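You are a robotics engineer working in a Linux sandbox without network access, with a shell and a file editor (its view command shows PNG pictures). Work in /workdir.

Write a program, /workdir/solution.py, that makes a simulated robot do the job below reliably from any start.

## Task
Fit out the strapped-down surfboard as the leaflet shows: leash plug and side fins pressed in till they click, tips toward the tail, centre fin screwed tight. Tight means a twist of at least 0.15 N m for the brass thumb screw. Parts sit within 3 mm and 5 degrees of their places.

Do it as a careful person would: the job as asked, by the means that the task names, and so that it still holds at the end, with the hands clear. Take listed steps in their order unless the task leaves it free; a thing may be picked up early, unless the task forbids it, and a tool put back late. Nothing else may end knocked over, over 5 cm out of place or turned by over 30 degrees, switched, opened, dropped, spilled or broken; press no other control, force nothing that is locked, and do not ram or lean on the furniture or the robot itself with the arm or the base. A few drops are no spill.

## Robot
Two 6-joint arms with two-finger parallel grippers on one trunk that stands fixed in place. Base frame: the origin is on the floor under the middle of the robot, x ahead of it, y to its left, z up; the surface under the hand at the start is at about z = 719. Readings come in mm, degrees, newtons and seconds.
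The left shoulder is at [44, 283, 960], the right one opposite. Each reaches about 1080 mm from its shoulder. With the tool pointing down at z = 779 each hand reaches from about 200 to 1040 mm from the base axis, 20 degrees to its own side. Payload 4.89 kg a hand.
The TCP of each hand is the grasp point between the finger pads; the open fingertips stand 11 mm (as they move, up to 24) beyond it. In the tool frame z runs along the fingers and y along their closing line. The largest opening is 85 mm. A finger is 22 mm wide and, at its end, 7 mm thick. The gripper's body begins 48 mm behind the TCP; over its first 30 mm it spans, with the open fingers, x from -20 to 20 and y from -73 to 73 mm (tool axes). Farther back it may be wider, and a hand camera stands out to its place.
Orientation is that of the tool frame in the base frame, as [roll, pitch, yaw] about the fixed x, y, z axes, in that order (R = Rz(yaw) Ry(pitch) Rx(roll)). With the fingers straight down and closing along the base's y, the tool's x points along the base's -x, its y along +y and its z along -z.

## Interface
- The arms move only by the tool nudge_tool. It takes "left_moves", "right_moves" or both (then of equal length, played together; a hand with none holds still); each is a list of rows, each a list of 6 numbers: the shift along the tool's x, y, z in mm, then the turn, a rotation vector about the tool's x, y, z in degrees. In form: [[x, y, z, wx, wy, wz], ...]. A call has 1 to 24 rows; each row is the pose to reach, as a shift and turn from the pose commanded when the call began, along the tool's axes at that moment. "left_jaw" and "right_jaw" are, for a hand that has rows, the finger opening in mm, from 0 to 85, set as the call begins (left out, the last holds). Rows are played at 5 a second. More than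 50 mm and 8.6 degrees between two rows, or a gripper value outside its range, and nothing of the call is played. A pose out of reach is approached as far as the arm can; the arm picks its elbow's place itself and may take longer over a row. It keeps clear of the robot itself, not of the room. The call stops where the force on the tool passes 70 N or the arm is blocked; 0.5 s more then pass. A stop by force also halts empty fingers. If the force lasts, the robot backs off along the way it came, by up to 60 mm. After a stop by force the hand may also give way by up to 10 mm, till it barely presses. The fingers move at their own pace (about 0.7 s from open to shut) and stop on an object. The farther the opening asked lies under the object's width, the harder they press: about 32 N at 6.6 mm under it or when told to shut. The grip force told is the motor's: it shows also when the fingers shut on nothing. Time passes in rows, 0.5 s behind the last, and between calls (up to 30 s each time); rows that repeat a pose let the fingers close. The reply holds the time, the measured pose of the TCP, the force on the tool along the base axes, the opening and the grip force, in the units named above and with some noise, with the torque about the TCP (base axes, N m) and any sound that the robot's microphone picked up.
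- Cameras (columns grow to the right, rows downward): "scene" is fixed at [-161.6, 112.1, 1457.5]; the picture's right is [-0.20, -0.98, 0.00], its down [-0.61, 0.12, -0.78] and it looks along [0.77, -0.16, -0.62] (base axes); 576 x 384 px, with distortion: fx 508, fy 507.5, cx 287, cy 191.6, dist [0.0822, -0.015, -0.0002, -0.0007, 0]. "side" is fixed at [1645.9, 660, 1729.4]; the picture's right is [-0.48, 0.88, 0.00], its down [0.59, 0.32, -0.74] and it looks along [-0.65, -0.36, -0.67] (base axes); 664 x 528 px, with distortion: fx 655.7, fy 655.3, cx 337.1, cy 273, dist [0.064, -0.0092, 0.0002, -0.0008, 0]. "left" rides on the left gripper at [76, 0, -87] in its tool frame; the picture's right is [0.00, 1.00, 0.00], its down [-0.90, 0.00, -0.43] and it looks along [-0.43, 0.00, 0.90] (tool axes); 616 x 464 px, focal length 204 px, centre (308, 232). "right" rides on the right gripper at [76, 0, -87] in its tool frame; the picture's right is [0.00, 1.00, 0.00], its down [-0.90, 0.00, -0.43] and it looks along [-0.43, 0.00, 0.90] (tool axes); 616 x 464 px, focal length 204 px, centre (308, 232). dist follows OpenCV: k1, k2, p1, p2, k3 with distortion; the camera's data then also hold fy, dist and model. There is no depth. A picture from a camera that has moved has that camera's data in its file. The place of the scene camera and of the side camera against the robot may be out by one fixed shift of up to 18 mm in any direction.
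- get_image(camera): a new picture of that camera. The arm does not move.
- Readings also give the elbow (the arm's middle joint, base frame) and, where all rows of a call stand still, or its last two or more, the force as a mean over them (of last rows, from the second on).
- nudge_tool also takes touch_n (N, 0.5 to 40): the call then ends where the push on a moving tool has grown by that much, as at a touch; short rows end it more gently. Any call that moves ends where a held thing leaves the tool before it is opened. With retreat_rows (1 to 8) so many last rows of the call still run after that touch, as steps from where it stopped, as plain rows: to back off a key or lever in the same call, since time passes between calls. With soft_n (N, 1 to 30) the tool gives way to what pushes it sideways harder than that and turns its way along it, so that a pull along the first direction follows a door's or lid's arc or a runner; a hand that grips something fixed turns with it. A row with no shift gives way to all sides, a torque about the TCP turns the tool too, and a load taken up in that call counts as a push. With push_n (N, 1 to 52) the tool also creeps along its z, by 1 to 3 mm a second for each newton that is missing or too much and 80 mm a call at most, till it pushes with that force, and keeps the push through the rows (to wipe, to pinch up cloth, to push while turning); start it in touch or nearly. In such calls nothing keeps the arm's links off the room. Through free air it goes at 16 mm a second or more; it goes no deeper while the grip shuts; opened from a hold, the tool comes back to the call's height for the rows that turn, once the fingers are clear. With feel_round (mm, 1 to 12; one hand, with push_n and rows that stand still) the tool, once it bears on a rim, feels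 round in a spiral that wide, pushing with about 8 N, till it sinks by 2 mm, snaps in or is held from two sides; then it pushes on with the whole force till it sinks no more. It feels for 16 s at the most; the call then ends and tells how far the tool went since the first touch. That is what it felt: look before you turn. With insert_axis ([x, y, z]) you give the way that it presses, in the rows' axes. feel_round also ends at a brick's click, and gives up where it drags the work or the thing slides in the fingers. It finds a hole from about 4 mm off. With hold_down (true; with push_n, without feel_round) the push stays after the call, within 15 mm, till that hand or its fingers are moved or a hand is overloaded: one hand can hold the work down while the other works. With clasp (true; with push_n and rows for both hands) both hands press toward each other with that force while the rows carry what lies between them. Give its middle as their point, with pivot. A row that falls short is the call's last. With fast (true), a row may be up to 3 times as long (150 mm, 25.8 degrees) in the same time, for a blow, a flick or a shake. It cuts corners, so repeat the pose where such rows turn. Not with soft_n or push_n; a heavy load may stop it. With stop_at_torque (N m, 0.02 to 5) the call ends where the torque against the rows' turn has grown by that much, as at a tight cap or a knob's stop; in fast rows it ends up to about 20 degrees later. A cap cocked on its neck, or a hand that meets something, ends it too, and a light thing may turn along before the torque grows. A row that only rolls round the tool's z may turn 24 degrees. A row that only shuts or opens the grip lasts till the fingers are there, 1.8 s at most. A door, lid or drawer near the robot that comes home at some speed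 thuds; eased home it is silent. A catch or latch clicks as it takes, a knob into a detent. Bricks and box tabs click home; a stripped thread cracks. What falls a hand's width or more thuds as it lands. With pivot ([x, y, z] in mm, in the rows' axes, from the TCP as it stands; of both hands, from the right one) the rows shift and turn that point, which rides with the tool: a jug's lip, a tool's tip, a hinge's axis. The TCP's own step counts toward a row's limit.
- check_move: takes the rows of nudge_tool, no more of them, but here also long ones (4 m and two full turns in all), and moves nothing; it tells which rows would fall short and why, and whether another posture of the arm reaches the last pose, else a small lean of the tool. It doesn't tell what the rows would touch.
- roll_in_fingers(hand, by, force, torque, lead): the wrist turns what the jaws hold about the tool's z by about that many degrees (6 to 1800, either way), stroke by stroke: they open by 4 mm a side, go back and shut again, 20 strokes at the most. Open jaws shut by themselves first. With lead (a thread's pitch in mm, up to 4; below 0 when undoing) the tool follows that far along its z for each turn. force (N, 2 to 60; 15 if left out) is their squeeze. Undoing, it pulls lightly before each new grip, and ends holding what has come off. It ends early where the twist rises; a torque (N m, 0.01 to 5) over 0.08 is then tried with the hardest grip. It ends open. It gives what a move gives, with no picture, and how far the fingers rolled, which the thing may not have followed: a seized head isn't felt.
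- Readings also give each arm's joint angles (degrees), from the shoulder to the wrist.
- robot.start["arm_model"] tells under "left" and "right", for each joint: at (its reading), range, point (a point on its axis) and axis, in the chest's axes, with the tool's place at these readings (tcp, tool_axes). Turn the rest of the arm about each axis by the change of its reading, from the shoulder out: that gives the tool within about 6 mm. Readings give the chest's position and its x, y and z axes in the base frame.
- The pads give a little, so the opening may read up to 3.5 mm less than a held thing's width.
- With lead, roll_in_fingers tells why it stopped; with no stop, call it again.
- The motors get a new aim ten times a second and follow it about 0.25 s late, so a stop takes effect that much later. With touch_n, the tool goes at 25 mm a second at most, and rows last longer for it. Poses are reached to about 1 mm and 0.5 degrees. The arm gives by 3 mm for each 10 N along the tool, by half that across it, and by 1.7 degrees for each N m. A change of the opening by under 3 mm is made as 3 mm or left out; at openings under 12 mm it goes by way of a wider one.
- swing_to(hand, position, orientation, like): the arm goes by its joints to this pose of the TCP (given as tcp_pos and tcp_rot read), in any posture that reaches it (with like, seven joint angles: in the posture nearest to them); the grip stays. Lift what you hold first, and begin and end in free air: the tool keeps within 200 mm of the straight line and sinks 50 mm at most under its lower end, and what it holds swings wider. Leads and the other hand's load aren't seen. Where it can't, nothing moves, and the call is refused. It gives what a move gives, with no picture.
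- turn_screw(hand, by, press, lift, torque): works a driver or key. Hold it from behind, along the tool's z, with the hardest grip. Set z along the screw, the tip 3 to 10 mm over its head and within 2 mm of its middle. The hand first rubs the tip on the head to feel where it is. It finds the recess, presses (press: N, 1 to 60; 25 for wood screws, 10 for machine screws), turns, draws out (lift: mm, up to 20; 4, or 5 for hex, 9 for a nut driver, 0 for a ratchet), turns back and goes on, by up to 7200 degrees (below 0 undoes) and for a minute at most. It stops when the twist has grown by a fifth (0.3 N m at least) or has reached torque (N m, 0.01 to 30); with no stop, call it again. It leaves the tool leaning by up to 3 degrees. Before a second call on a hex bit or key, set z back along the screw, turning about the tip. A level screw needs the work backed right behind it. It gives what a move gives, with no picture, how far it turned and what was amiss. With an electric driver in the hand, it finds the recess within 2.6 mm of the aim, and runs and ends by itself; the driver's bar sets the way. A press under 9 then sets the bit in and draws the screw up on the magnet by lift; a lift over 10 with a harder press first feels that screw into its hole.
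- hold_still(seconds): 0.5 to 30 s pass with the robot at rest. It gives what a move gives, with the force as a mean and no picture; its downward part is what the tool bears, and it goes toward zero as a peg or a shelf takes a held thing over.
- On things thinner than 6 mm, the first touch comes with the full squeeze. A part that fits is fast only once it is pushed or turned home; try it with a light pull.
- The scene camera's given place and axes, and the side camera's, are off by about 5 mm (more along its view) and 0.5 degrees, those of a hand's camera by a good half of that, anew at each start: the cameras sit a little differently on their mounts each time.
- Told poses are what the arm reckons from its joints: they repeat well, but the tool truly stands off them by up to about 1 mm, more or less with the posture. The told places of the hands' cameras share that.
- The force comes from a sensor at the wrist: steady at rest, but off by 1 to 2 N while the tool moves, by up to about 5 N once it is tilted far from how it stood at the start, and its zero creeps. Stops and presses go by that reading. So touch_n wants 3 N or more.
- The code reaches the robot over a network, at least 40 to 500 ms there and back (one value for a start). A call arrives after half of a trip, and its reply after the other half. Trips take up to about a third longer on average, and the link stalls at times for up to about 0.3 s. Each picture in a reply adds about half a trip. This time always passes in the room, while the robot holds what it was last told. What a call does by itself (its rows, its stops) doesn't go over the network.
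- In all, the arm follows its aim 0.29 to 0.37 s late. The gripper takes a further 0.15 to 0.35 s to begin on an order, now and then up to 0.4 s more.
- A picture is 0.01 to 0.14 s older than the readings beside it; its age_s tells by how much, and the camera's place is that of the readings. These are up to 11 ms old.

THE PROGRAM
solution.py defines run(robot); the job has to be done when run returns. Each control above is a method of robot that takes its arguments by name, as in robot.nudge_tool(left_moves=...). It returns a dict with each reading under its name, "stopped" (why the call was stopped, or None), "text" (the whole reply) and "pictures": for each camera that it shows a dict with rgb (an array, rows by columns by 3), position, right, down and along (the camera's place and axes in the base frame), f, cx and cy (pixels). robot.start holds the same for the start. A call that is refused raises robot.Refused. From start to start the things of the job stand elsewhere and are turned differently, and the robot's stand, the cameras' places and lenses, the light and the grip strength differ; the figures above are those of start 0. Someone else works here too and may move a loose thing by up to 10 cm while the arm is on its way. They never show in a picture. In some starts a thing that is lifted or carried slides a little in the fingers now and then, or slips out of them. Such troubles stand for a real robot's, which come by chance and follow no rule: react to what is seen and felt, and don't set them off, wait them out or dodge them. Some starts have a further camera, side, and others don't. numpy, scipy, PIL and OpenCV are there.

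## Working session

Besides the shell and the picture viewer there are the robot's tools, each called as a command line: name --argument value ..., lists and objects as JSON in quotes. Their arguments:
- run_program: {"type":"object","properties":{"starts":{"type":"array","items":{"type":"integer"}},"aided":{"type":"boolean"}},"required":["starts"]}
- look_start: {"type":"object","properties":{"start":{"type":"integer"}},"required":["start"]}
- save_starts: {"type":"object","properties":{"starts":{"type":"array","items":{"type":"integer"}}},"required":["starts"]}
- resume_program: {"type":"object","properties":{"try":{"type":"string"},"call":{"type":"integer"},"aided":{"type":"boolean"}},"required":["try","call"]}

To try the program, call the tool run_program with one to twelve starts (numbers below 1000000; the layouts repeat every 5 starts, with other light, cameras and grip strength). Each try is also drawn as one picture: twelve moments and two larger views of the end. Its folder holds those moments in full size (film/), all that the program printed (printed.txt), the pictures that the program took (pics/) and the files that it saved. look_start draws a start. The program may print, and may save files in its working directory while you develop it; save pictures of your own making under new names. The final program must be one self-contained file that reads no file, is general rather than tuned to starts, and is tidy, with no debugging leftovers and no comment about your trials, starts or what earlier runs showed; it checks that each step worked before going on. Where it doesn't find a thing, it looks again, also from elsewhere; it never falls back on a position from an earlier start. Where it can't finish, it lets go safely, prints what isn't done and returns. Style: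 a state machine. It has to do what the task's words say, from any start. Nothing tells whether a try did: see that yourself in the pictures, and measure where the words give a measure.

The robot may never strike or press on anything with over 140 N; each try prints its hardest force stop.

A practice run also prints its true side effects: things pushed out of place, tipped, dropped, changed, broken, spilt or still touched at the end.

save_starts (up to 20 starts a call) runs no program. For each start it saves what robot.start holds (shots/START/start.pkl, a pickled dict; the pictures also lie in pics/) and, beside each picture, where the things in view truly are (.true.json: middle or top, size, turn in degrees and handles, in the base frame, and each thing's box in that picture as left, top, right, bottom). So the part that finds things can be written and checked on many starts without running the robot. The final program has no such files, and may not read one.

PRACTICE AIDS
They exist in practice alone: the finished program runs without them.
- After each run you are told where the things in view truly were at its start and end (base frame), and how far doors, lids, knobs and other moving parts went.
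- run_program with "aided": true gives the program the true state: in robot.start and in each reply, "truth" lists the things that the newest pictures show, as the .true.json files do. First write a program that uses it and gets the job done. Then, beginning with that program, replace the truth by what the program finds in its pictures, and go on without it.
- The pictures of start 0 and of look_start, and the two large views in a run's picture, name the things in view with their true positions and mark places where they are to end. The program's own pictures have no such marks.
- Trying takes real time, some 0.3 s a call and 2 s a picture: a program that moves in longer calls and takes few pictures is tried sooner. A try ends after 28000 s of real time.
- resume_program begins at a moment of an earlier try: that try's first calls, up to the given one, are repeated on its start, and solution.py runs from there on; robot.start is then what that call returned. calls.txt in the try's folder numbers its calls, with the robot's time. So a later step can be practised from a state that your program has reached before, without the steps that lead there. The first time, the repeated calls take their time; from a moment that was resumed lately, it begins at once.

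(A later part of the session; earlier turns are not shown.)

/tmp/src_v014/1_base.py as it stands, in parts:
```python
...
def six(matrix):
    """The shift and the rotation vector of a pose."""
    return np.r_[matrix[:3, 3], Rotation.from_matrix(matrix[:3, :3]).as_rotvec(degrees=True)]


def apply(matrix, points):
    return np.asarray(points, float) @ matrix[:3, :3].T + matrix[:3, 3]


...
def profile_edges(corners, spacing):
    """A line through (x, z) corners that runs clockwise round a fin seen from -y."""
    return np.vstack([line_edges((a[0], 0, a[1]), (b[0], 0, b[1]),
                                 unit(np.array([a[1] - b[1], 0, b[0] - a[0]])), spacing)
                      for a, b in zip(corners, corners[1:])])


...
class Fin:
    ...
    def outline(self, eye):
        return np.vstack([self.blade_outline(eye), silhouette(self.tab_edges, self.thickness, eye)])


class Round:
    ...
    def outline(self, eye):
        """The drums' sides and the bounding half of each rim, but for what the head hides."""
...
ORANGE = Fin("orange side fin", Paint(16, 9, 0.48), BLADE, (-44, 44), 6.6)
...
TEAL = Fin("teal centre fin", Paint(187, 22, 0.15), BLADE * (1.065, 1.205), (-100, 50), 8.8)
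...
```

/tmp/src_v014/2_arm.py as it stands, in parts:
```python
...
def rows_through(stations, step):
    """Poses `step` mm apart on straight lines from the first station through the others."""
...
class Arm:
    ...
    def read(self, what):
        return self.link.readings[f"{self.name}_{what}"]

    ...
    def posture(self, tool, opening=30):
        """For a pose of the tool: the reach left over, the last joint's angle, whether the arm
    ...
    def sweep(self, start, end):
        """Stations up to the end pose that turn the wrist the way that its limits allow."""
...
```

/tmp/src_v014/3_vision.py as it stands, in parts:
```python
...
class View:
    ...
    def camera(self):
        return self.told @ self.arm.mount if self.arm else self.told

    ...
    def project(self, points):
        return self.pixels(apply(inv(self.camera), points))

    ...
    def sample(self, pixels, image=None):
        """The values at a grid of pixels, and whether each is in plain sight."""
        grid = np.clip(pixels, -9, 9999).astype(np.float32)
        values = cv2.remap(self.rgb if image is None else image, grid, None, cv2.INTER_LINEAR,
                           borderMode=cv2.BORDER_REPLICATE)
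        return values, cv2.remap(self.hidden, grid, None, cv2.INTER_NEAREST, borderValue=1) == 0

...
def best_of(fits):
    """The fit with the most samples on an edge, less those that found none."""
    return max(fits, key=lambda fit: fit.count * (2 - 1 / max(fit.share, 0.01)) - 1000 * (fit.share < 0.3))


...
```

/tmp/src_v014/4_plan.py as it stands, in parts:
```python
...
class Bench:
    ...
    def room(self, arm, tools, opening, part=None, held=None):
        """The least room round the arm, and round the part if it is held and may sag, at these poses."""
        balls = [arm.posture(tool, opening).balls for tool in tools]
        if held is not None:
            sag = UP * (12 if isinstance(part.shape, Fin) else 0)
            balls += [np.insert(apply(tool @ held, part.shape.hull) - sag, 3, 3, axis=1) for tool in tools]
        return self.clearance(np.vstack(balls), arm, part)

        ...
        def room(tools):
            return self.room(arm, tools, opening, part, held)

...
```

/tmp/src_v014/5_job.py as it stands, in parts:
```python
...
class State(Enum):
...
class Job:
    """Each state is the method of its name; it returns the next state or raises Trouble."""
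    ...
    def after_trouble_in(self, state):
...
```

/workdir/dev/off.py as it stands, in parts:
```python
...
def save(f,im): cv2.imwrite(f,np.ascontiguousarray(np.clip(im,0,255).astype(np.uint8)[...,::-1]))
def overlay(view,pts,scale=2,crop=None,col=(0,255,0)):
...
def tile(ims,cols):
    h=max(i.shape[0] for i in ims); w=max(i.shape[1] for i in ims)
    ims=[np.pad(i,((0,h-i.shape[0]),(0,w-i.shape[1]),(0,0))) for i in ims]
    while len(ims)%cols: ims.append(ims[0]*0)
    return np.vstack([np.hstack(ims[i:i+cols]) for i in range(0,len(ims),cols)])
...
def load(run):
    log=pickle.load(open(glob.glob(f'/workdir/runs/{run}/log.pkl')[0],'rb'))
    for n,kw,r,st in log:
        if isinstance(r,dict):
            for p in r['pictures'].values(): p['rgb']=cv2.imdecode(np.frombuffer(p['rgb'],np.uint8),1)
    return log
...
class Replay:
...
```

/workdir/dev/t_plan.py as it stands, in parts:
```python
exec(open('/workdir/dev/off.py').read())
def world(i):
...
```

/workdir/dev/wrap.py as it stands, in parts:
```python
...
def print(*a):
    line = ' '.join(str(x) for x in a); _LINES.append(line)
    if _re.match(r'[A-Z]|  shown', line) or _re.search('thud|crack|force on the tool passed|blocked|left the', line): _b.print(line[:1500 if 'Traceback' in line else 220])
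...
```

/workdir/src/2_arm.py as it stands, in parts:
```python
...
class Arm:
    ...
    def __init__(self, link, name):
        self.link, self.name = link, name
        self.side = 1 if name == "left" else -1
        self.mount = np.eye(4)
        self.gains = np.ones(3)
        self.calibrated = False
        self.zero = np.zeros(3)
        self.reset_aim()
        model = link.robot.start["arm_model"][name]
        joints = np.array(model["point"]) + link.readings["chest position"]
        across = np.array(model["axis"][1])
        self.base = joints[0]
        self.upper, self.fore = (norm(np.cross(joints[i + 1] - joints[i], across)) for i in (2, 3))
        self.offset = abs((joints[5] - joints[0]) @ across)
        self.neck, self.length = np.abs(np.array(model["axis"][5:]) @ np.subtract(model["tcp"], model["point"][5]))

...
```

```bash
cd /workdir && cat >> dev/off.py <<'E'
def truth_of(*a): return ''
def expect(*a): return ''
def replay(run,upto=None,quiet=True,stop_at_trouble=0):
    """runs the job on a log; returns the job and the traceback frames' locals at the n-th trouble"""
    import io,contextlib
    log=load(run); job=Job(Replay(log,upto)); state=State.SURVEY; k=0; frames={}
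    with contextlib.redirect_stdout(io.StringIO() if quiet else sys.stdout):
        while state is not State.DONE:
            try: state=getattr(job,state.name.lower())()
            except (Trouble,End) as e:
                k+=1
                if isinstance(e,End) or k==stop_at_trouble:
                    tb=e.__traceback__
                    while tb: frames[tb.tb_frame.f_code.co_name]=dict(tb.tb_frame.f_locals); tb=tb.tb_next
                    break
                state=job.after_trouble_in(state)
    return job,frames
def why(b,arm,goal,opening,part=None,held=None):
    start=arm.aim; print('start',six(start),'goal',six(goal))
    st=[start]+arm.sweep(start,goal)
    for t in [start]+rows_through(st,60):
        p=arm.posture(t); print('  ',t[:3,3],t[:3,2],'slack %.0f roll %.0f'%(p.slack,p.roll),p.easy,'room %.0f'%b.room(arm,[t],opening,part,held))
E
cat > /tmp/a.py <<'E'
exec(open('/workdir/dev/off.py').read())
for run,k in (('014_start25',1),('014_start31',2)):
    job,F=replay(run,stop_at_trouble=k); r=F['route']; why(job.bench,r['arm'],r['goal'],r['opening'])
E
python3 /tmp/a.py
```

```text
start [650.17 200.63 924.36 -47.99 160.32 -39.96] goal [363.78 -31.22 927.41 162.43  77.56  -0.  ]
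   [650.17 200.63 924.36] [ 0.26 -0.39 -0.88] slack 15 roll 13 True room 86
   [638.72 191.35 924.48] [ 0.24 -0.38 -0.89] slack 29 roll 19 True room 87
   [627.26 182.08 924.6 ] [ 0.23 -0.37 -0.9 ] slack 43 roll 25 True room 88
   [615.81 172.8  924.72] [ 0.22 -0.35 -0.91] slack 59 roll 31 True room 89
   [604.35 163.53 924.84] [ 0.22 -0.34 -0.92] slack 74 roll 38 True room 90
   [592.89 154.26 924.97] [ 0.21 -0.32 -0.92] slack 90 roll 44 True room 92
   [581.44 144.98 925.09] [ 0.2  -0.31 -0.93] slack 104 roll 50 True room 94
   [569.98 135.71 925.21] [ 0.18 -0.29 -0.94] slack 119 roll 56 True room 95
   [558.53 126.44 925.33] [ 0.17 -0.28 -0.94] slack 134 roll 62 True room 97
   [547.07 117.16 925.46] [ 0.17 -0.26 -0.95] slack 150 roll 68 True room 99
   [535.62 107.89 925.58] [ 0.16 -0.24 -0.96] slack 166 roll 74 True room 101
   [524.16  98.62 925.7 ] [ 0.15 -0.23 -0.96] slack 180 roll 80 True room 103
   [512.71  89.34 925.82] [ 0.13 -0.21 -0.97] slack 194 roll 86 True room 105
   [501.25  80.07 925.95] [ 0.12 -0.2  -0.97] slack 209 roll 92 True room 106
   [489.79  70.79 926.07] [ 0.11 -0.18 -0.98] slack 225 roll 98 True room 108
   [478.34  61.52 926.19] [ 0.11 -0.16 -0.98] slack 241 roll 104 True room 109
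   [466.88  52.25 926.31] [ 0.09 -0.15 -0.98] slack 254 roll 111 True room 113
   [455.43  42.97 926.43] [ 0.08 -0.13 -0.99] slack 269 roll 117 True room 123
   [443.97  33.7  926.56] [ 0.07 -0.12 -0.99] slack 284 roll 123 True room 137
   [432.52  24.43 926.68] [ 0.06 -0.1  -0.99] slack 299 roll 129 True room 137
   [421.06  15.15 926.8 ] [ 0.05 -0.08 -1.  ] slack 315 roll 135 True room 133
   [409.6    5.88 926.92] [ 0.04 -0.07 -1.  ] slack 328 roll 141 True room 129
   [398.15  -3.39 927.05] [ 0.03 -0.05 -1.  ] slack 343 roll 147 True room 127
   [386.69 -12.67 927.17] [ 0.02 -0.04 -1.  ] slack 357 roll 153 True room 116
   [375.24 -21.94 927.29] [ 0.01 -0.02 -1.  ] slack 372 roll 159 True room 106
   [363.78 -31.22 927.41] [-0. -0. -1.] slack 388 roll 165 False room 97
start [ 450.3  -600.   1099.6   -65.74 -167.33    0.03] goal [619.67 288.9  889.25 128.92 104.72  15.65]
   [ 450.3 -600.  1099.6] [-0.  0. -1.] slack 325 roll 0 True room 101
   [ 460.89 -544.44 1086.45] [ 0.02 -0.   -1.  ] slack 347 roll 9 True room 97
   [ 471.47 -488.89 1073.31] [ 0.03 -0.   -1.  ] slack 363 roll 18 True room 112
   [ 482.06 -433.33 1060.16] [ 0.05 -0.01 -1.  ] slack 374 roll 28 True room 126
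   [ 492.64 -377.77 1047.01] [ 0.07 -0.01 -1.  ] slack 380 roll 38 True room 141
   [ 503.23 -322.22 1033.86] [ 0.09 -0.01 -1.  ] slack 380 roll 47 True room 155
   [ 513.81 -266.66 1020.72] [ 0.11 -0.02 -0.99] slack 372 roll 57 True room 170
   [ 524.4  -211.11 1007.57] [ 0.13 -0.02 -0.99] slack 359 roll 66 True room 157
   [ 534.99 -155.55  994.42] [ 0.14 -0.03 -0.99] slack 339 roll 74 True room 139
   [545.57 -99.99 981.28] [ 0.16 -0.03 -0.99] slack 315 roll 85 True room 134
   [556.16 -44.44 968.13] [ 0.18 -0.03 -0.98] slack 286 roll 95 True room 145
   [566.74  11.12 954.98] [ 0.2  -0.03 -0.98] slack 253 roll 105 True room 154
   [577.33  66.68 941.83] [ 0.22 -0.03 -0.98] slack 216 roll 114 True room 138
   [587.91 122.23 928.69] [ 0.24 -0.04 -0.97] slack 176 roll 123 True room 97
   [598.5  177.79 915.54] [ 0.25 -0.04 -0.97] slack 132 roll 132 True room 56
   [609.08 233.35 902.39] [ 0.27 -0.05 -0.96] slack 87 roll 140 True room 28
   [619.67 288.9  889.25] [ 0.29 -0.06 -0.96] slack 39 roll 148 True room 25
```

```bash
cd /workdir && cut -c1-210 runs/014_start16/dbg.txt | grep -v "   press\|fin pose" | sed -n '48,175p'
```

```text
   aim [0. 0.] at [-0.12 -0.13] 7.0 F [-0.1  -0.23  0.08] False
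== #89 t=243 press_fin
   deep (array([0.  , 0.44]), np.float64(9.576394108032355)) [-1.08 -1.44  2.85]
== #96 t=257 inspect
  board near [ 0.2  -0.42 -0.29  0.    0.   -0.01] 0.75 117
  seated teal centre fin [ 0.34  0.05  0.77 -0.1   0.77 -0.  ] 0.84 57 left [ -11.29 -138.13  170.51] T[791 299 866] y-122 t0 f791
== #98 t=261 choose
== #98 t=261 choose
thumb screw left cost 201 slot None grip [-0.    0.   10.88  0.   -0.    0.  ] True to [-201.1    0.    23.     0.     0.   120. ] True
== #98 t=261 locate
  located [-1.19 -0.13 -0.03  0.    0.    0.  ] 0.87 E[444.4  66.9 735.7] y-20.0 t0.0 f721.0 T[444  67 737] y-122 t0 f722
  located [0.21 0.03 0.1  0.   0.   0.  ] 0.84 E[444.6  66.8 735.8] y-20.0 t0.0 f721.1 T[444  67 737] y-122 t0 f722
== #102 t=272 grasp
  shut 22.8 38.9 [-0.48  0.23  0.58] [ 0.17  0.01 -0.06  0.1  -0.1   0.1 ]
== #105 t=280 carry
      #106 nudge_tool ['stopped in row 11 (left hand): the held thing left the tool; the commanded pose is now the measured one']
CARRY: the part slipped out of the left hand
== #106 t=284 recover
== #109 t=292 search
  spots [18.22  0.77  0.76  0.67  0.57  0.47]
    fit 0.72 191 paint 0.82 [ 81.15 -99.6  -72.91  80.28 -19.16 133.61] 62
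    fit 0.76 168 paint 0.8 [  83.18  -94.8   -74.11  -91.61   -1.98 -152.46] 62
    fit 0.8 138 paint 0.85 [  68.49 -100.04  -78.88   19.97  -88.38   19.97] 90
  found thumb screw 0.72 [ 76. -97. -76.] E[611.7 187.5 725.5] y31.2 t62.0 f717.4 T[604 175 727] y173 t90 f715
  spots [23.54]
    fit 0.72 146 paint 0.78 [  68.72 -100.12  -78.53   20.17  -88.35   20.17] 90
    fit 0.59 121 paint 0.78 [ 68.36 -98.9  -78.63  12.52 -89.37  12.52] 90
    fit 0.6 102 paint 0.77 [  71.84 -102.16  -73.98   26.23  -58.09   43.66] 62
Found thumb screw 0.72 [ 74. -98. -79.] E[603.8 174.7 727.5] y-96.2 t90.0 f716.1 T[604 175 727] y173 t90 f715
== #122 t=335 choose
thumb screw left cost 568 slot None grip [ 15.82   0.   -25.32   0.   135.     0.  ] True to [-286.3   -58.     10.9    23.51  -87.75   23.51] False
== #122 t=335 locate
  located [ 0.01 -0.67  0.61  0.44 -0.    0.  ] 0.85 E[603.3 175.4 727.6] y-95.8 t90.0 f716.1 T[604 175 727] y173 t90 f715
  located [-0.92  0.73  0.15 -0.83 -0.   -0.  ] 0.84 E[603.8 175.5 726.6] y-96.6 t90.0 f715.1 T[604 175 727] y173 t90 f715
== #126 t=346 grasp
  shut 23.6 38.9 [-0.49 -0.1   0.67] [-0.44 -0.   -0.07  0.23 -0.   -0.03]
== #129 t=355 carry
  expect E[828.7 453.5 836.7] y-146.7 t89.9 f825.2 23.6 T[829 453 837] y179 t90 f824
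== #133 t=367 set_down
== #137 t=377 search
  spots [21.19  0.72  0.71  0.68  0.6   0.6 ]
    fit 0.97 166 paint 0.66 [-286.01  -58.27   11.2    23.25  -87.68   23.08] 90
    fit 0.97 166 paint 0.66 [-285.99  -58.26   11.17   23.15  -87.82   23.15] 90
    fit 0.84 141 paint 0.65 [-286.28  -57.91   11.59   21.84  -88.06   21.84] 90
  found thumb screw 0.97 [-281.  -55.   11.] E[828.1 453.4 817.3] y-147.0 t89.9 f805.8 T[828 454 817] y178 t90 f804
  spots [25.]
    fit 0.76 158 paint 0.88 [-285.38  -58.38   11.21   23.91  -87.56   23.74] 90
    fit 0.75 155 paint 0.88 [-285.4   -58.36   11.2    23.77  -87.7    23.77] 90
    fit 0.6 120 paint 0.9 [-274.62  -51.85   11.2  -109.83  -30.38 -109.83] 90
Found thumb screw 0.76 [-280.  -55.   11.] E[827.9 452.9 817.3] y-146.2 t89.9 f805.8 T[828 454 817] y178 t90 f804
== #150 t=417 choose
thumb screw left cost 270 slot None grip [  11.44    0.     10.81  -46.59    0.   -173.87] True to [-201.1    0.    23.    -0.    -0.  -100. ] True
== #150 t=417 locate
  located [-0.28  0.35 -0.44 -1.05 -0.   -0.  ] 0.8 E[828.  452.5 817. ] y-147.2 t89.9 f805.5 T[828 454 817] y178 t90 f804
  located [-0.78 -0.08 -0.44  0.4   0.    0.  ] 0.77 E[828.  452.1 816.2] y-146.8 t89.9 f804.7 T[828 454 817] y178 t90 f804
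== #155 t=433 grasp
  shut 22.8 38.8 [-0.17  0.57  0.28] [ 0.12  0.02 -0.2  -0.06 -0.2  -0.07]
== #158 t=441 carry
  expect E[833.2 366.5 840.7] y138.1 t0.1 f826.0 22.8 T[832 367 842] y125 t0 f827
  board near [ 0.3  -0.57 -0.32  0.    0.   -0.08] 0.79 69
  hole [ 0.11  0.38  0.    0.    0.   -0.  ] 1.0 24
== #162 t=451 enter
   aim [0. 0.] at [-0.    0.35] 5.7 F [-0.09 -0.01  0.07] False
== #167 t=465 tighten
  standing [ 3.15 -0.49 -4.67  0.    0.    0.  ] 0.9193548387096774 T[833 367 813] y124 t0 f798
  board near [-0.14 -0.53 -0.37  0.    0.   -0.04] 0.93 95
== #169 t=469 choose
thumb screw left cost 201 slot None grip [-0.    0.   10.88  0.   -0.    0.  ] True to [-201.1    0.    23.     0.     0.   120. ] True
== #169 t=469 locate
  located [ 3.01  1.87  0.12  0.    0.   -0.  ] 0.9 E[833.5 367.1 808.3] y18.0 t0.0 f793.5 T[833 367 813] y124 t0 f798
  located [-1.05 -0.03  3.39  0.    0.   -0.  ] 0.83 E[832.5 366.7 811.7] y18.0 t0.0 f796.9 T[833 367 813] y124 t0 f798
== #174 t=480 grasp
  shut 22.8 39.2 [-0.48  0.57  0.65] [-0.2   0.03 -0.09  0.1  -0.1   0.04]
== #177 t=488 carry
  expect E[833.6 366.8 841.1] y-1.9 t0.2 f826.3 22.8 T[834 367 843] y103 t0 f827
  board near [ 0.18 -0.41 -0.36  0.    0.   -0.06] 0.78 71
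  hole [ 0.04  0.28  0.    0.    0.   -0.  ] 1.0 24
== #180 t=493 enter
   aim [0. 0.] at [-0.26 -0.15] 5.6 F [-0.18 -0.21  0.23] False
== #185 t=507 tighten
  standing [ 3.3  -0.7  -4.67  0.    0.    0.  ] 0.9516129032258065 T[833 367 813] y100 t0 f798
  board near [ 0.36 -0.58 -0.23  0.    0.   -0.08] 0.93 94
== #187 t=512 choose
thumb screw left cost 201 slot None grip [-0.    0.   10.88  0.   -0.    0.  ] True to [-201.1    0.    23.     0.     0.   120. ] True
== #187 t=512 locate
  located [ 3.47  1.89  0.09  0.    0.   -0.  ] 0.83 E[833.7 367.2 808.3] y18.0 t0.0 f793.5 T[833 367 813] y100 t0 f798
  located [-1.09  0.02  3.27  0.    0.   -0.  ] 0.8 E[832.6 366.9 811.5] y18.0 t0.0 f796.8 T[833 367 813] y100 t0 f798
== #192 t=523 grasp
  shut 23.2 38.6 [ 0.   -0.04  0.85] [ 0.01  0.1  -0.45 -0.1  -0.1  -0.06]
== #195 t=531 carry
  expect E[833.1 367.1 841.1] y-1.9 t0.1 f826.4 22.8 T[833 367 843] y75 t0 f827
  board near [ 0.1  -0.39 -0.27  0.    0.   -0.06] 0.81 71
  hole [0.08 0.3  0.   0.   0.   0.  ] 1.0 24
== #198 t=536 enter
   aim [0. 0.] at [-0.46 -0.39] 5.0 F [-0.18 -0.13 -0.06] False
== #203 t=550 tighten
  standing [ 3.21 -0.32 -4.7   0.    0.    0.  ] 0.8870967741935484 T[833 367 813] y72 t0 f798
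  board near [-0.04 -0.33 -0.21  0.    0.   -0.13] 0.95 96
== #205 t=555 choose
thumb screw left cost 201 slot None grip [-0.    0.   10.88  0.   -0.    0.  ] True to [-201.1    0.    23.     0.     0.   120. ] True
== #205 t=555 locate
  located [ 3.17  2.11  0.1   0.    0.   -0.  ] 0.85 E[833.7 367.2 808.2] y18.0 t0.0 f793.5 T[833 367 813] y72 t0 f798
  located [-1.17 -0.01  3.32  0.    0.   -0.  ] 0.83 E[832.6 366.8 811.6] y18.0 t0.0 f796.8 T[833 367 813] y72 t0 f798
== #210 t=567 grasp
  shut 23.2 38.7 [-0.29  0.35  0.52] [-0.58  0.09 -0.32 -0.2  -0.1   0.14]
== #213 t=575 carry
  expect E[833.6 367.3 840.7] y-2.0 t0.2 f825.9 23.2 T[834 367 842] y52 t0 f827
  board near [ 0.37 -0.27 -0.43  0.    0.   -0.05] 0.78 72
  hole [-0.36  0.35  0.    0.    0.    0.  ] 1.0 24
== #216 t=580 enter
   aim [0. 0.] at [ 0.27 -0.15] 5.4 F [-0.2  -0.08 -0.16] False
== #221 t=593 tighten
  standing [ 3.12 -0.54 -4.71  0.    0.    0.  ] 0.9193548387096774 T[833 367 813] y53 t0 f798
  board near [ 0.06 -0.47 -0.25  0.    0.   -0.11] 0.92 95
== #223 t=599 choose
thumb screw left cost 201 slot None grip [-0.    0.   10.88  0.   -0.    0.  ] True to [-201.1    0.    23.     0.     0.   120. ] True
== #223 t=599 locate
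  located [ 3.29  1.79  0.11  0.    0.   -0.  ] 0.88 E[833.8 367.1 808.2] y18.0 t0.0 f793.5 T[833 367 813] y53 t0 f798
  located [-0.94  0.06  2.59  0.    0.   -0.  ] 0.85 E[832.8 366.9 810.8] y18.0 t0.0 f796.1 T[833 367 813] y53 t0 f798
== #228 t=610 grasp
  shut 23.2 38.6 [-0.87  0.99  0.41] [-0.18  0.05 -0.55 -0.1   0.   -0.16]
== #231 t=618 carry
  expect E[833.4 367.  840.9] y-2.0 t0.0 f826.2 23.2 T[833 367 843] y33 t0 f828
  board near [ 0.43 -0.65 -0.31  0.    0.   -0.04] 0.79 72
  hole [-0.47  0.32  0.    0.    0.    0.  ] 1.0 24
== #234 t=623 enter
   aim [0. 0.] at [-0.05  0.41] 5.4 F [-0.09  0.11 -0.04] False
== #239 t=636 tighten
```

```bash
cd /workdir && cat > /tmp/a.py <<'E'
exec(open('/workdir/dev/off.py').read())
ims=[]
_fp=fit_part; calls=[]
def fit_part(views,shape,guess,*a,**k):
    f=_fp(views,shape,guess,*a,**k); calls.append((views,shape,guess,f)); return f
job,F=replay('014_start31',stop_at_trouble=8)
print(job.link.robot.start['arm_model']['left']['range'])
C=[c for c in calls if len(c[0])==3 and c[1] is TEAL]
for c in C: print(six(inv(c[2])@c[3].pose),c[3].share)
f=best_of([c[3] for c in C]); 
ims+=[overlay(v,apply(f.pose,TEAL.outline(apply(inv(f.pose),v.camera[:3,3]))[:,0]),2,150) for v in C[0][0]]
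calls.clear(); job,F=replay('014_start28',upto=200)
C=[c for c in calls if len(c[0])==3 and c[1] is ORANGE]; last=C[-1][0]
f=best_of([c[3] for c in C if c[0] is last]); print([v.arm.name for v in last])
ims+=[overlay(v,apply(f.pose,ORANGE.outline(apply(inv(f.pose),v.camera[:3,3]))[:,0]),2,150) for v in last]
save('/workdir/pics/a.png',tile(ims,3))
E
python3 /tmp/a.py
```

```text
[[-170.0, 170.0], [-95.0, 112.0], [0.0, 0.0], [2.0, 164.0], [-66.0, 273.0], [-170.0, 170.0], [-175.0, 175.0]]
[ -1.54   5.67 -17.21   3.52   1.48  -0.53] 0.5296296296296297
[-1.54  5.79 -5.19  3.18  1.56 -0.54] 0.5036764705882353
[-1.54  5.98  7.79  2.84  1.67 -0.53] 0.4944649446494465
['left', 'left', 'left']
```

View /workdir/pics/a.png

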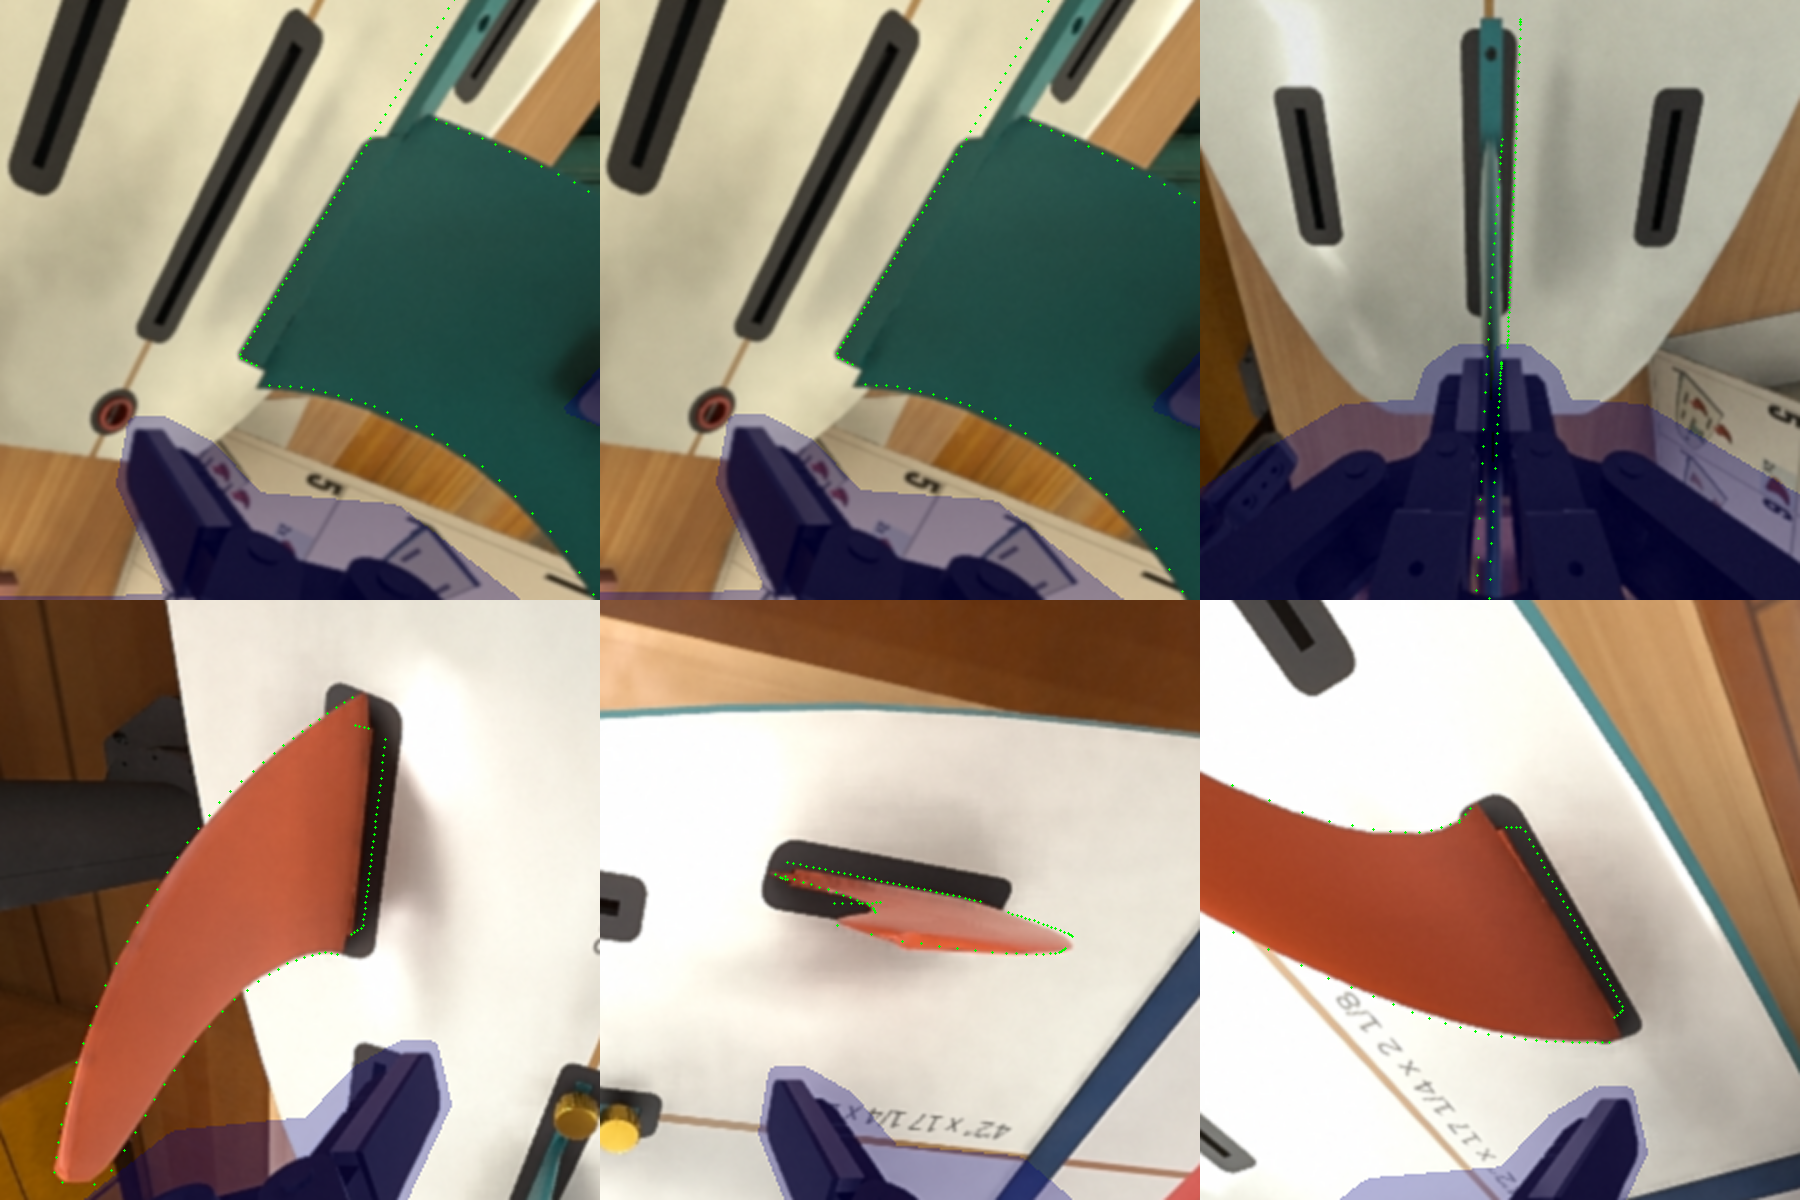

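```bash
cd /workdir && cat > /tmp/a.py <<'E'
exec(open('/workdir/dev/off.py').read())
_fp=fit_part; calls=[]
def fit_part(views,shape,guess,*a,**k):
    f=_fp(views,shape,guess,*a,**k); calls.append((views,shape,guess,f,a)); return f
job,F=replay('014_start31',stop_at_trouble=8)
c=[c for c in calls if len(c[0])==3 and c[1] is TEAL][1]
v=c[0][0]
TEAL.tab_edges=profile_edges([(50,-3),(50,-15),(-45,-15)],3)
f=_fp([v],TEAL,c[2],(8,0,8,0,8,0),(18,12,6,3,2),c[4][2]); print(six(inv(c[2])@f.pose),f.share)
eye=apply(inv(f.pose),v.camera[:3,3]); print(eye)
# rectify the near face plane
xs,zs=np.meshgrid(np.arange(-115,95,0.15),np.arange(25,-25,-0.15))
P=np.dstack([xs,np.full_like(xs,4.4*np.sign(eye[1])),zs]); im=v.sample(v.project(apply(f.pose,P)))[0]*1.3
for x in range(-110,90,10): im[:,int((x+115)/0.15)]=(255,0,0) if x%50==0 else (128,128,128)
for z in range(-20,21,5): im[int((25-z)/0.15)]=(255,0,0) if z==0 else (128,128,128)
save('/workdir/pics/a.png',im)
E
python3 /tmp/a.py
```

```text
[-0.15  0.   -2.21  0.    1.73  0.  ] 0.8450704225352113
[  26.39 -188.31  120.69]
```

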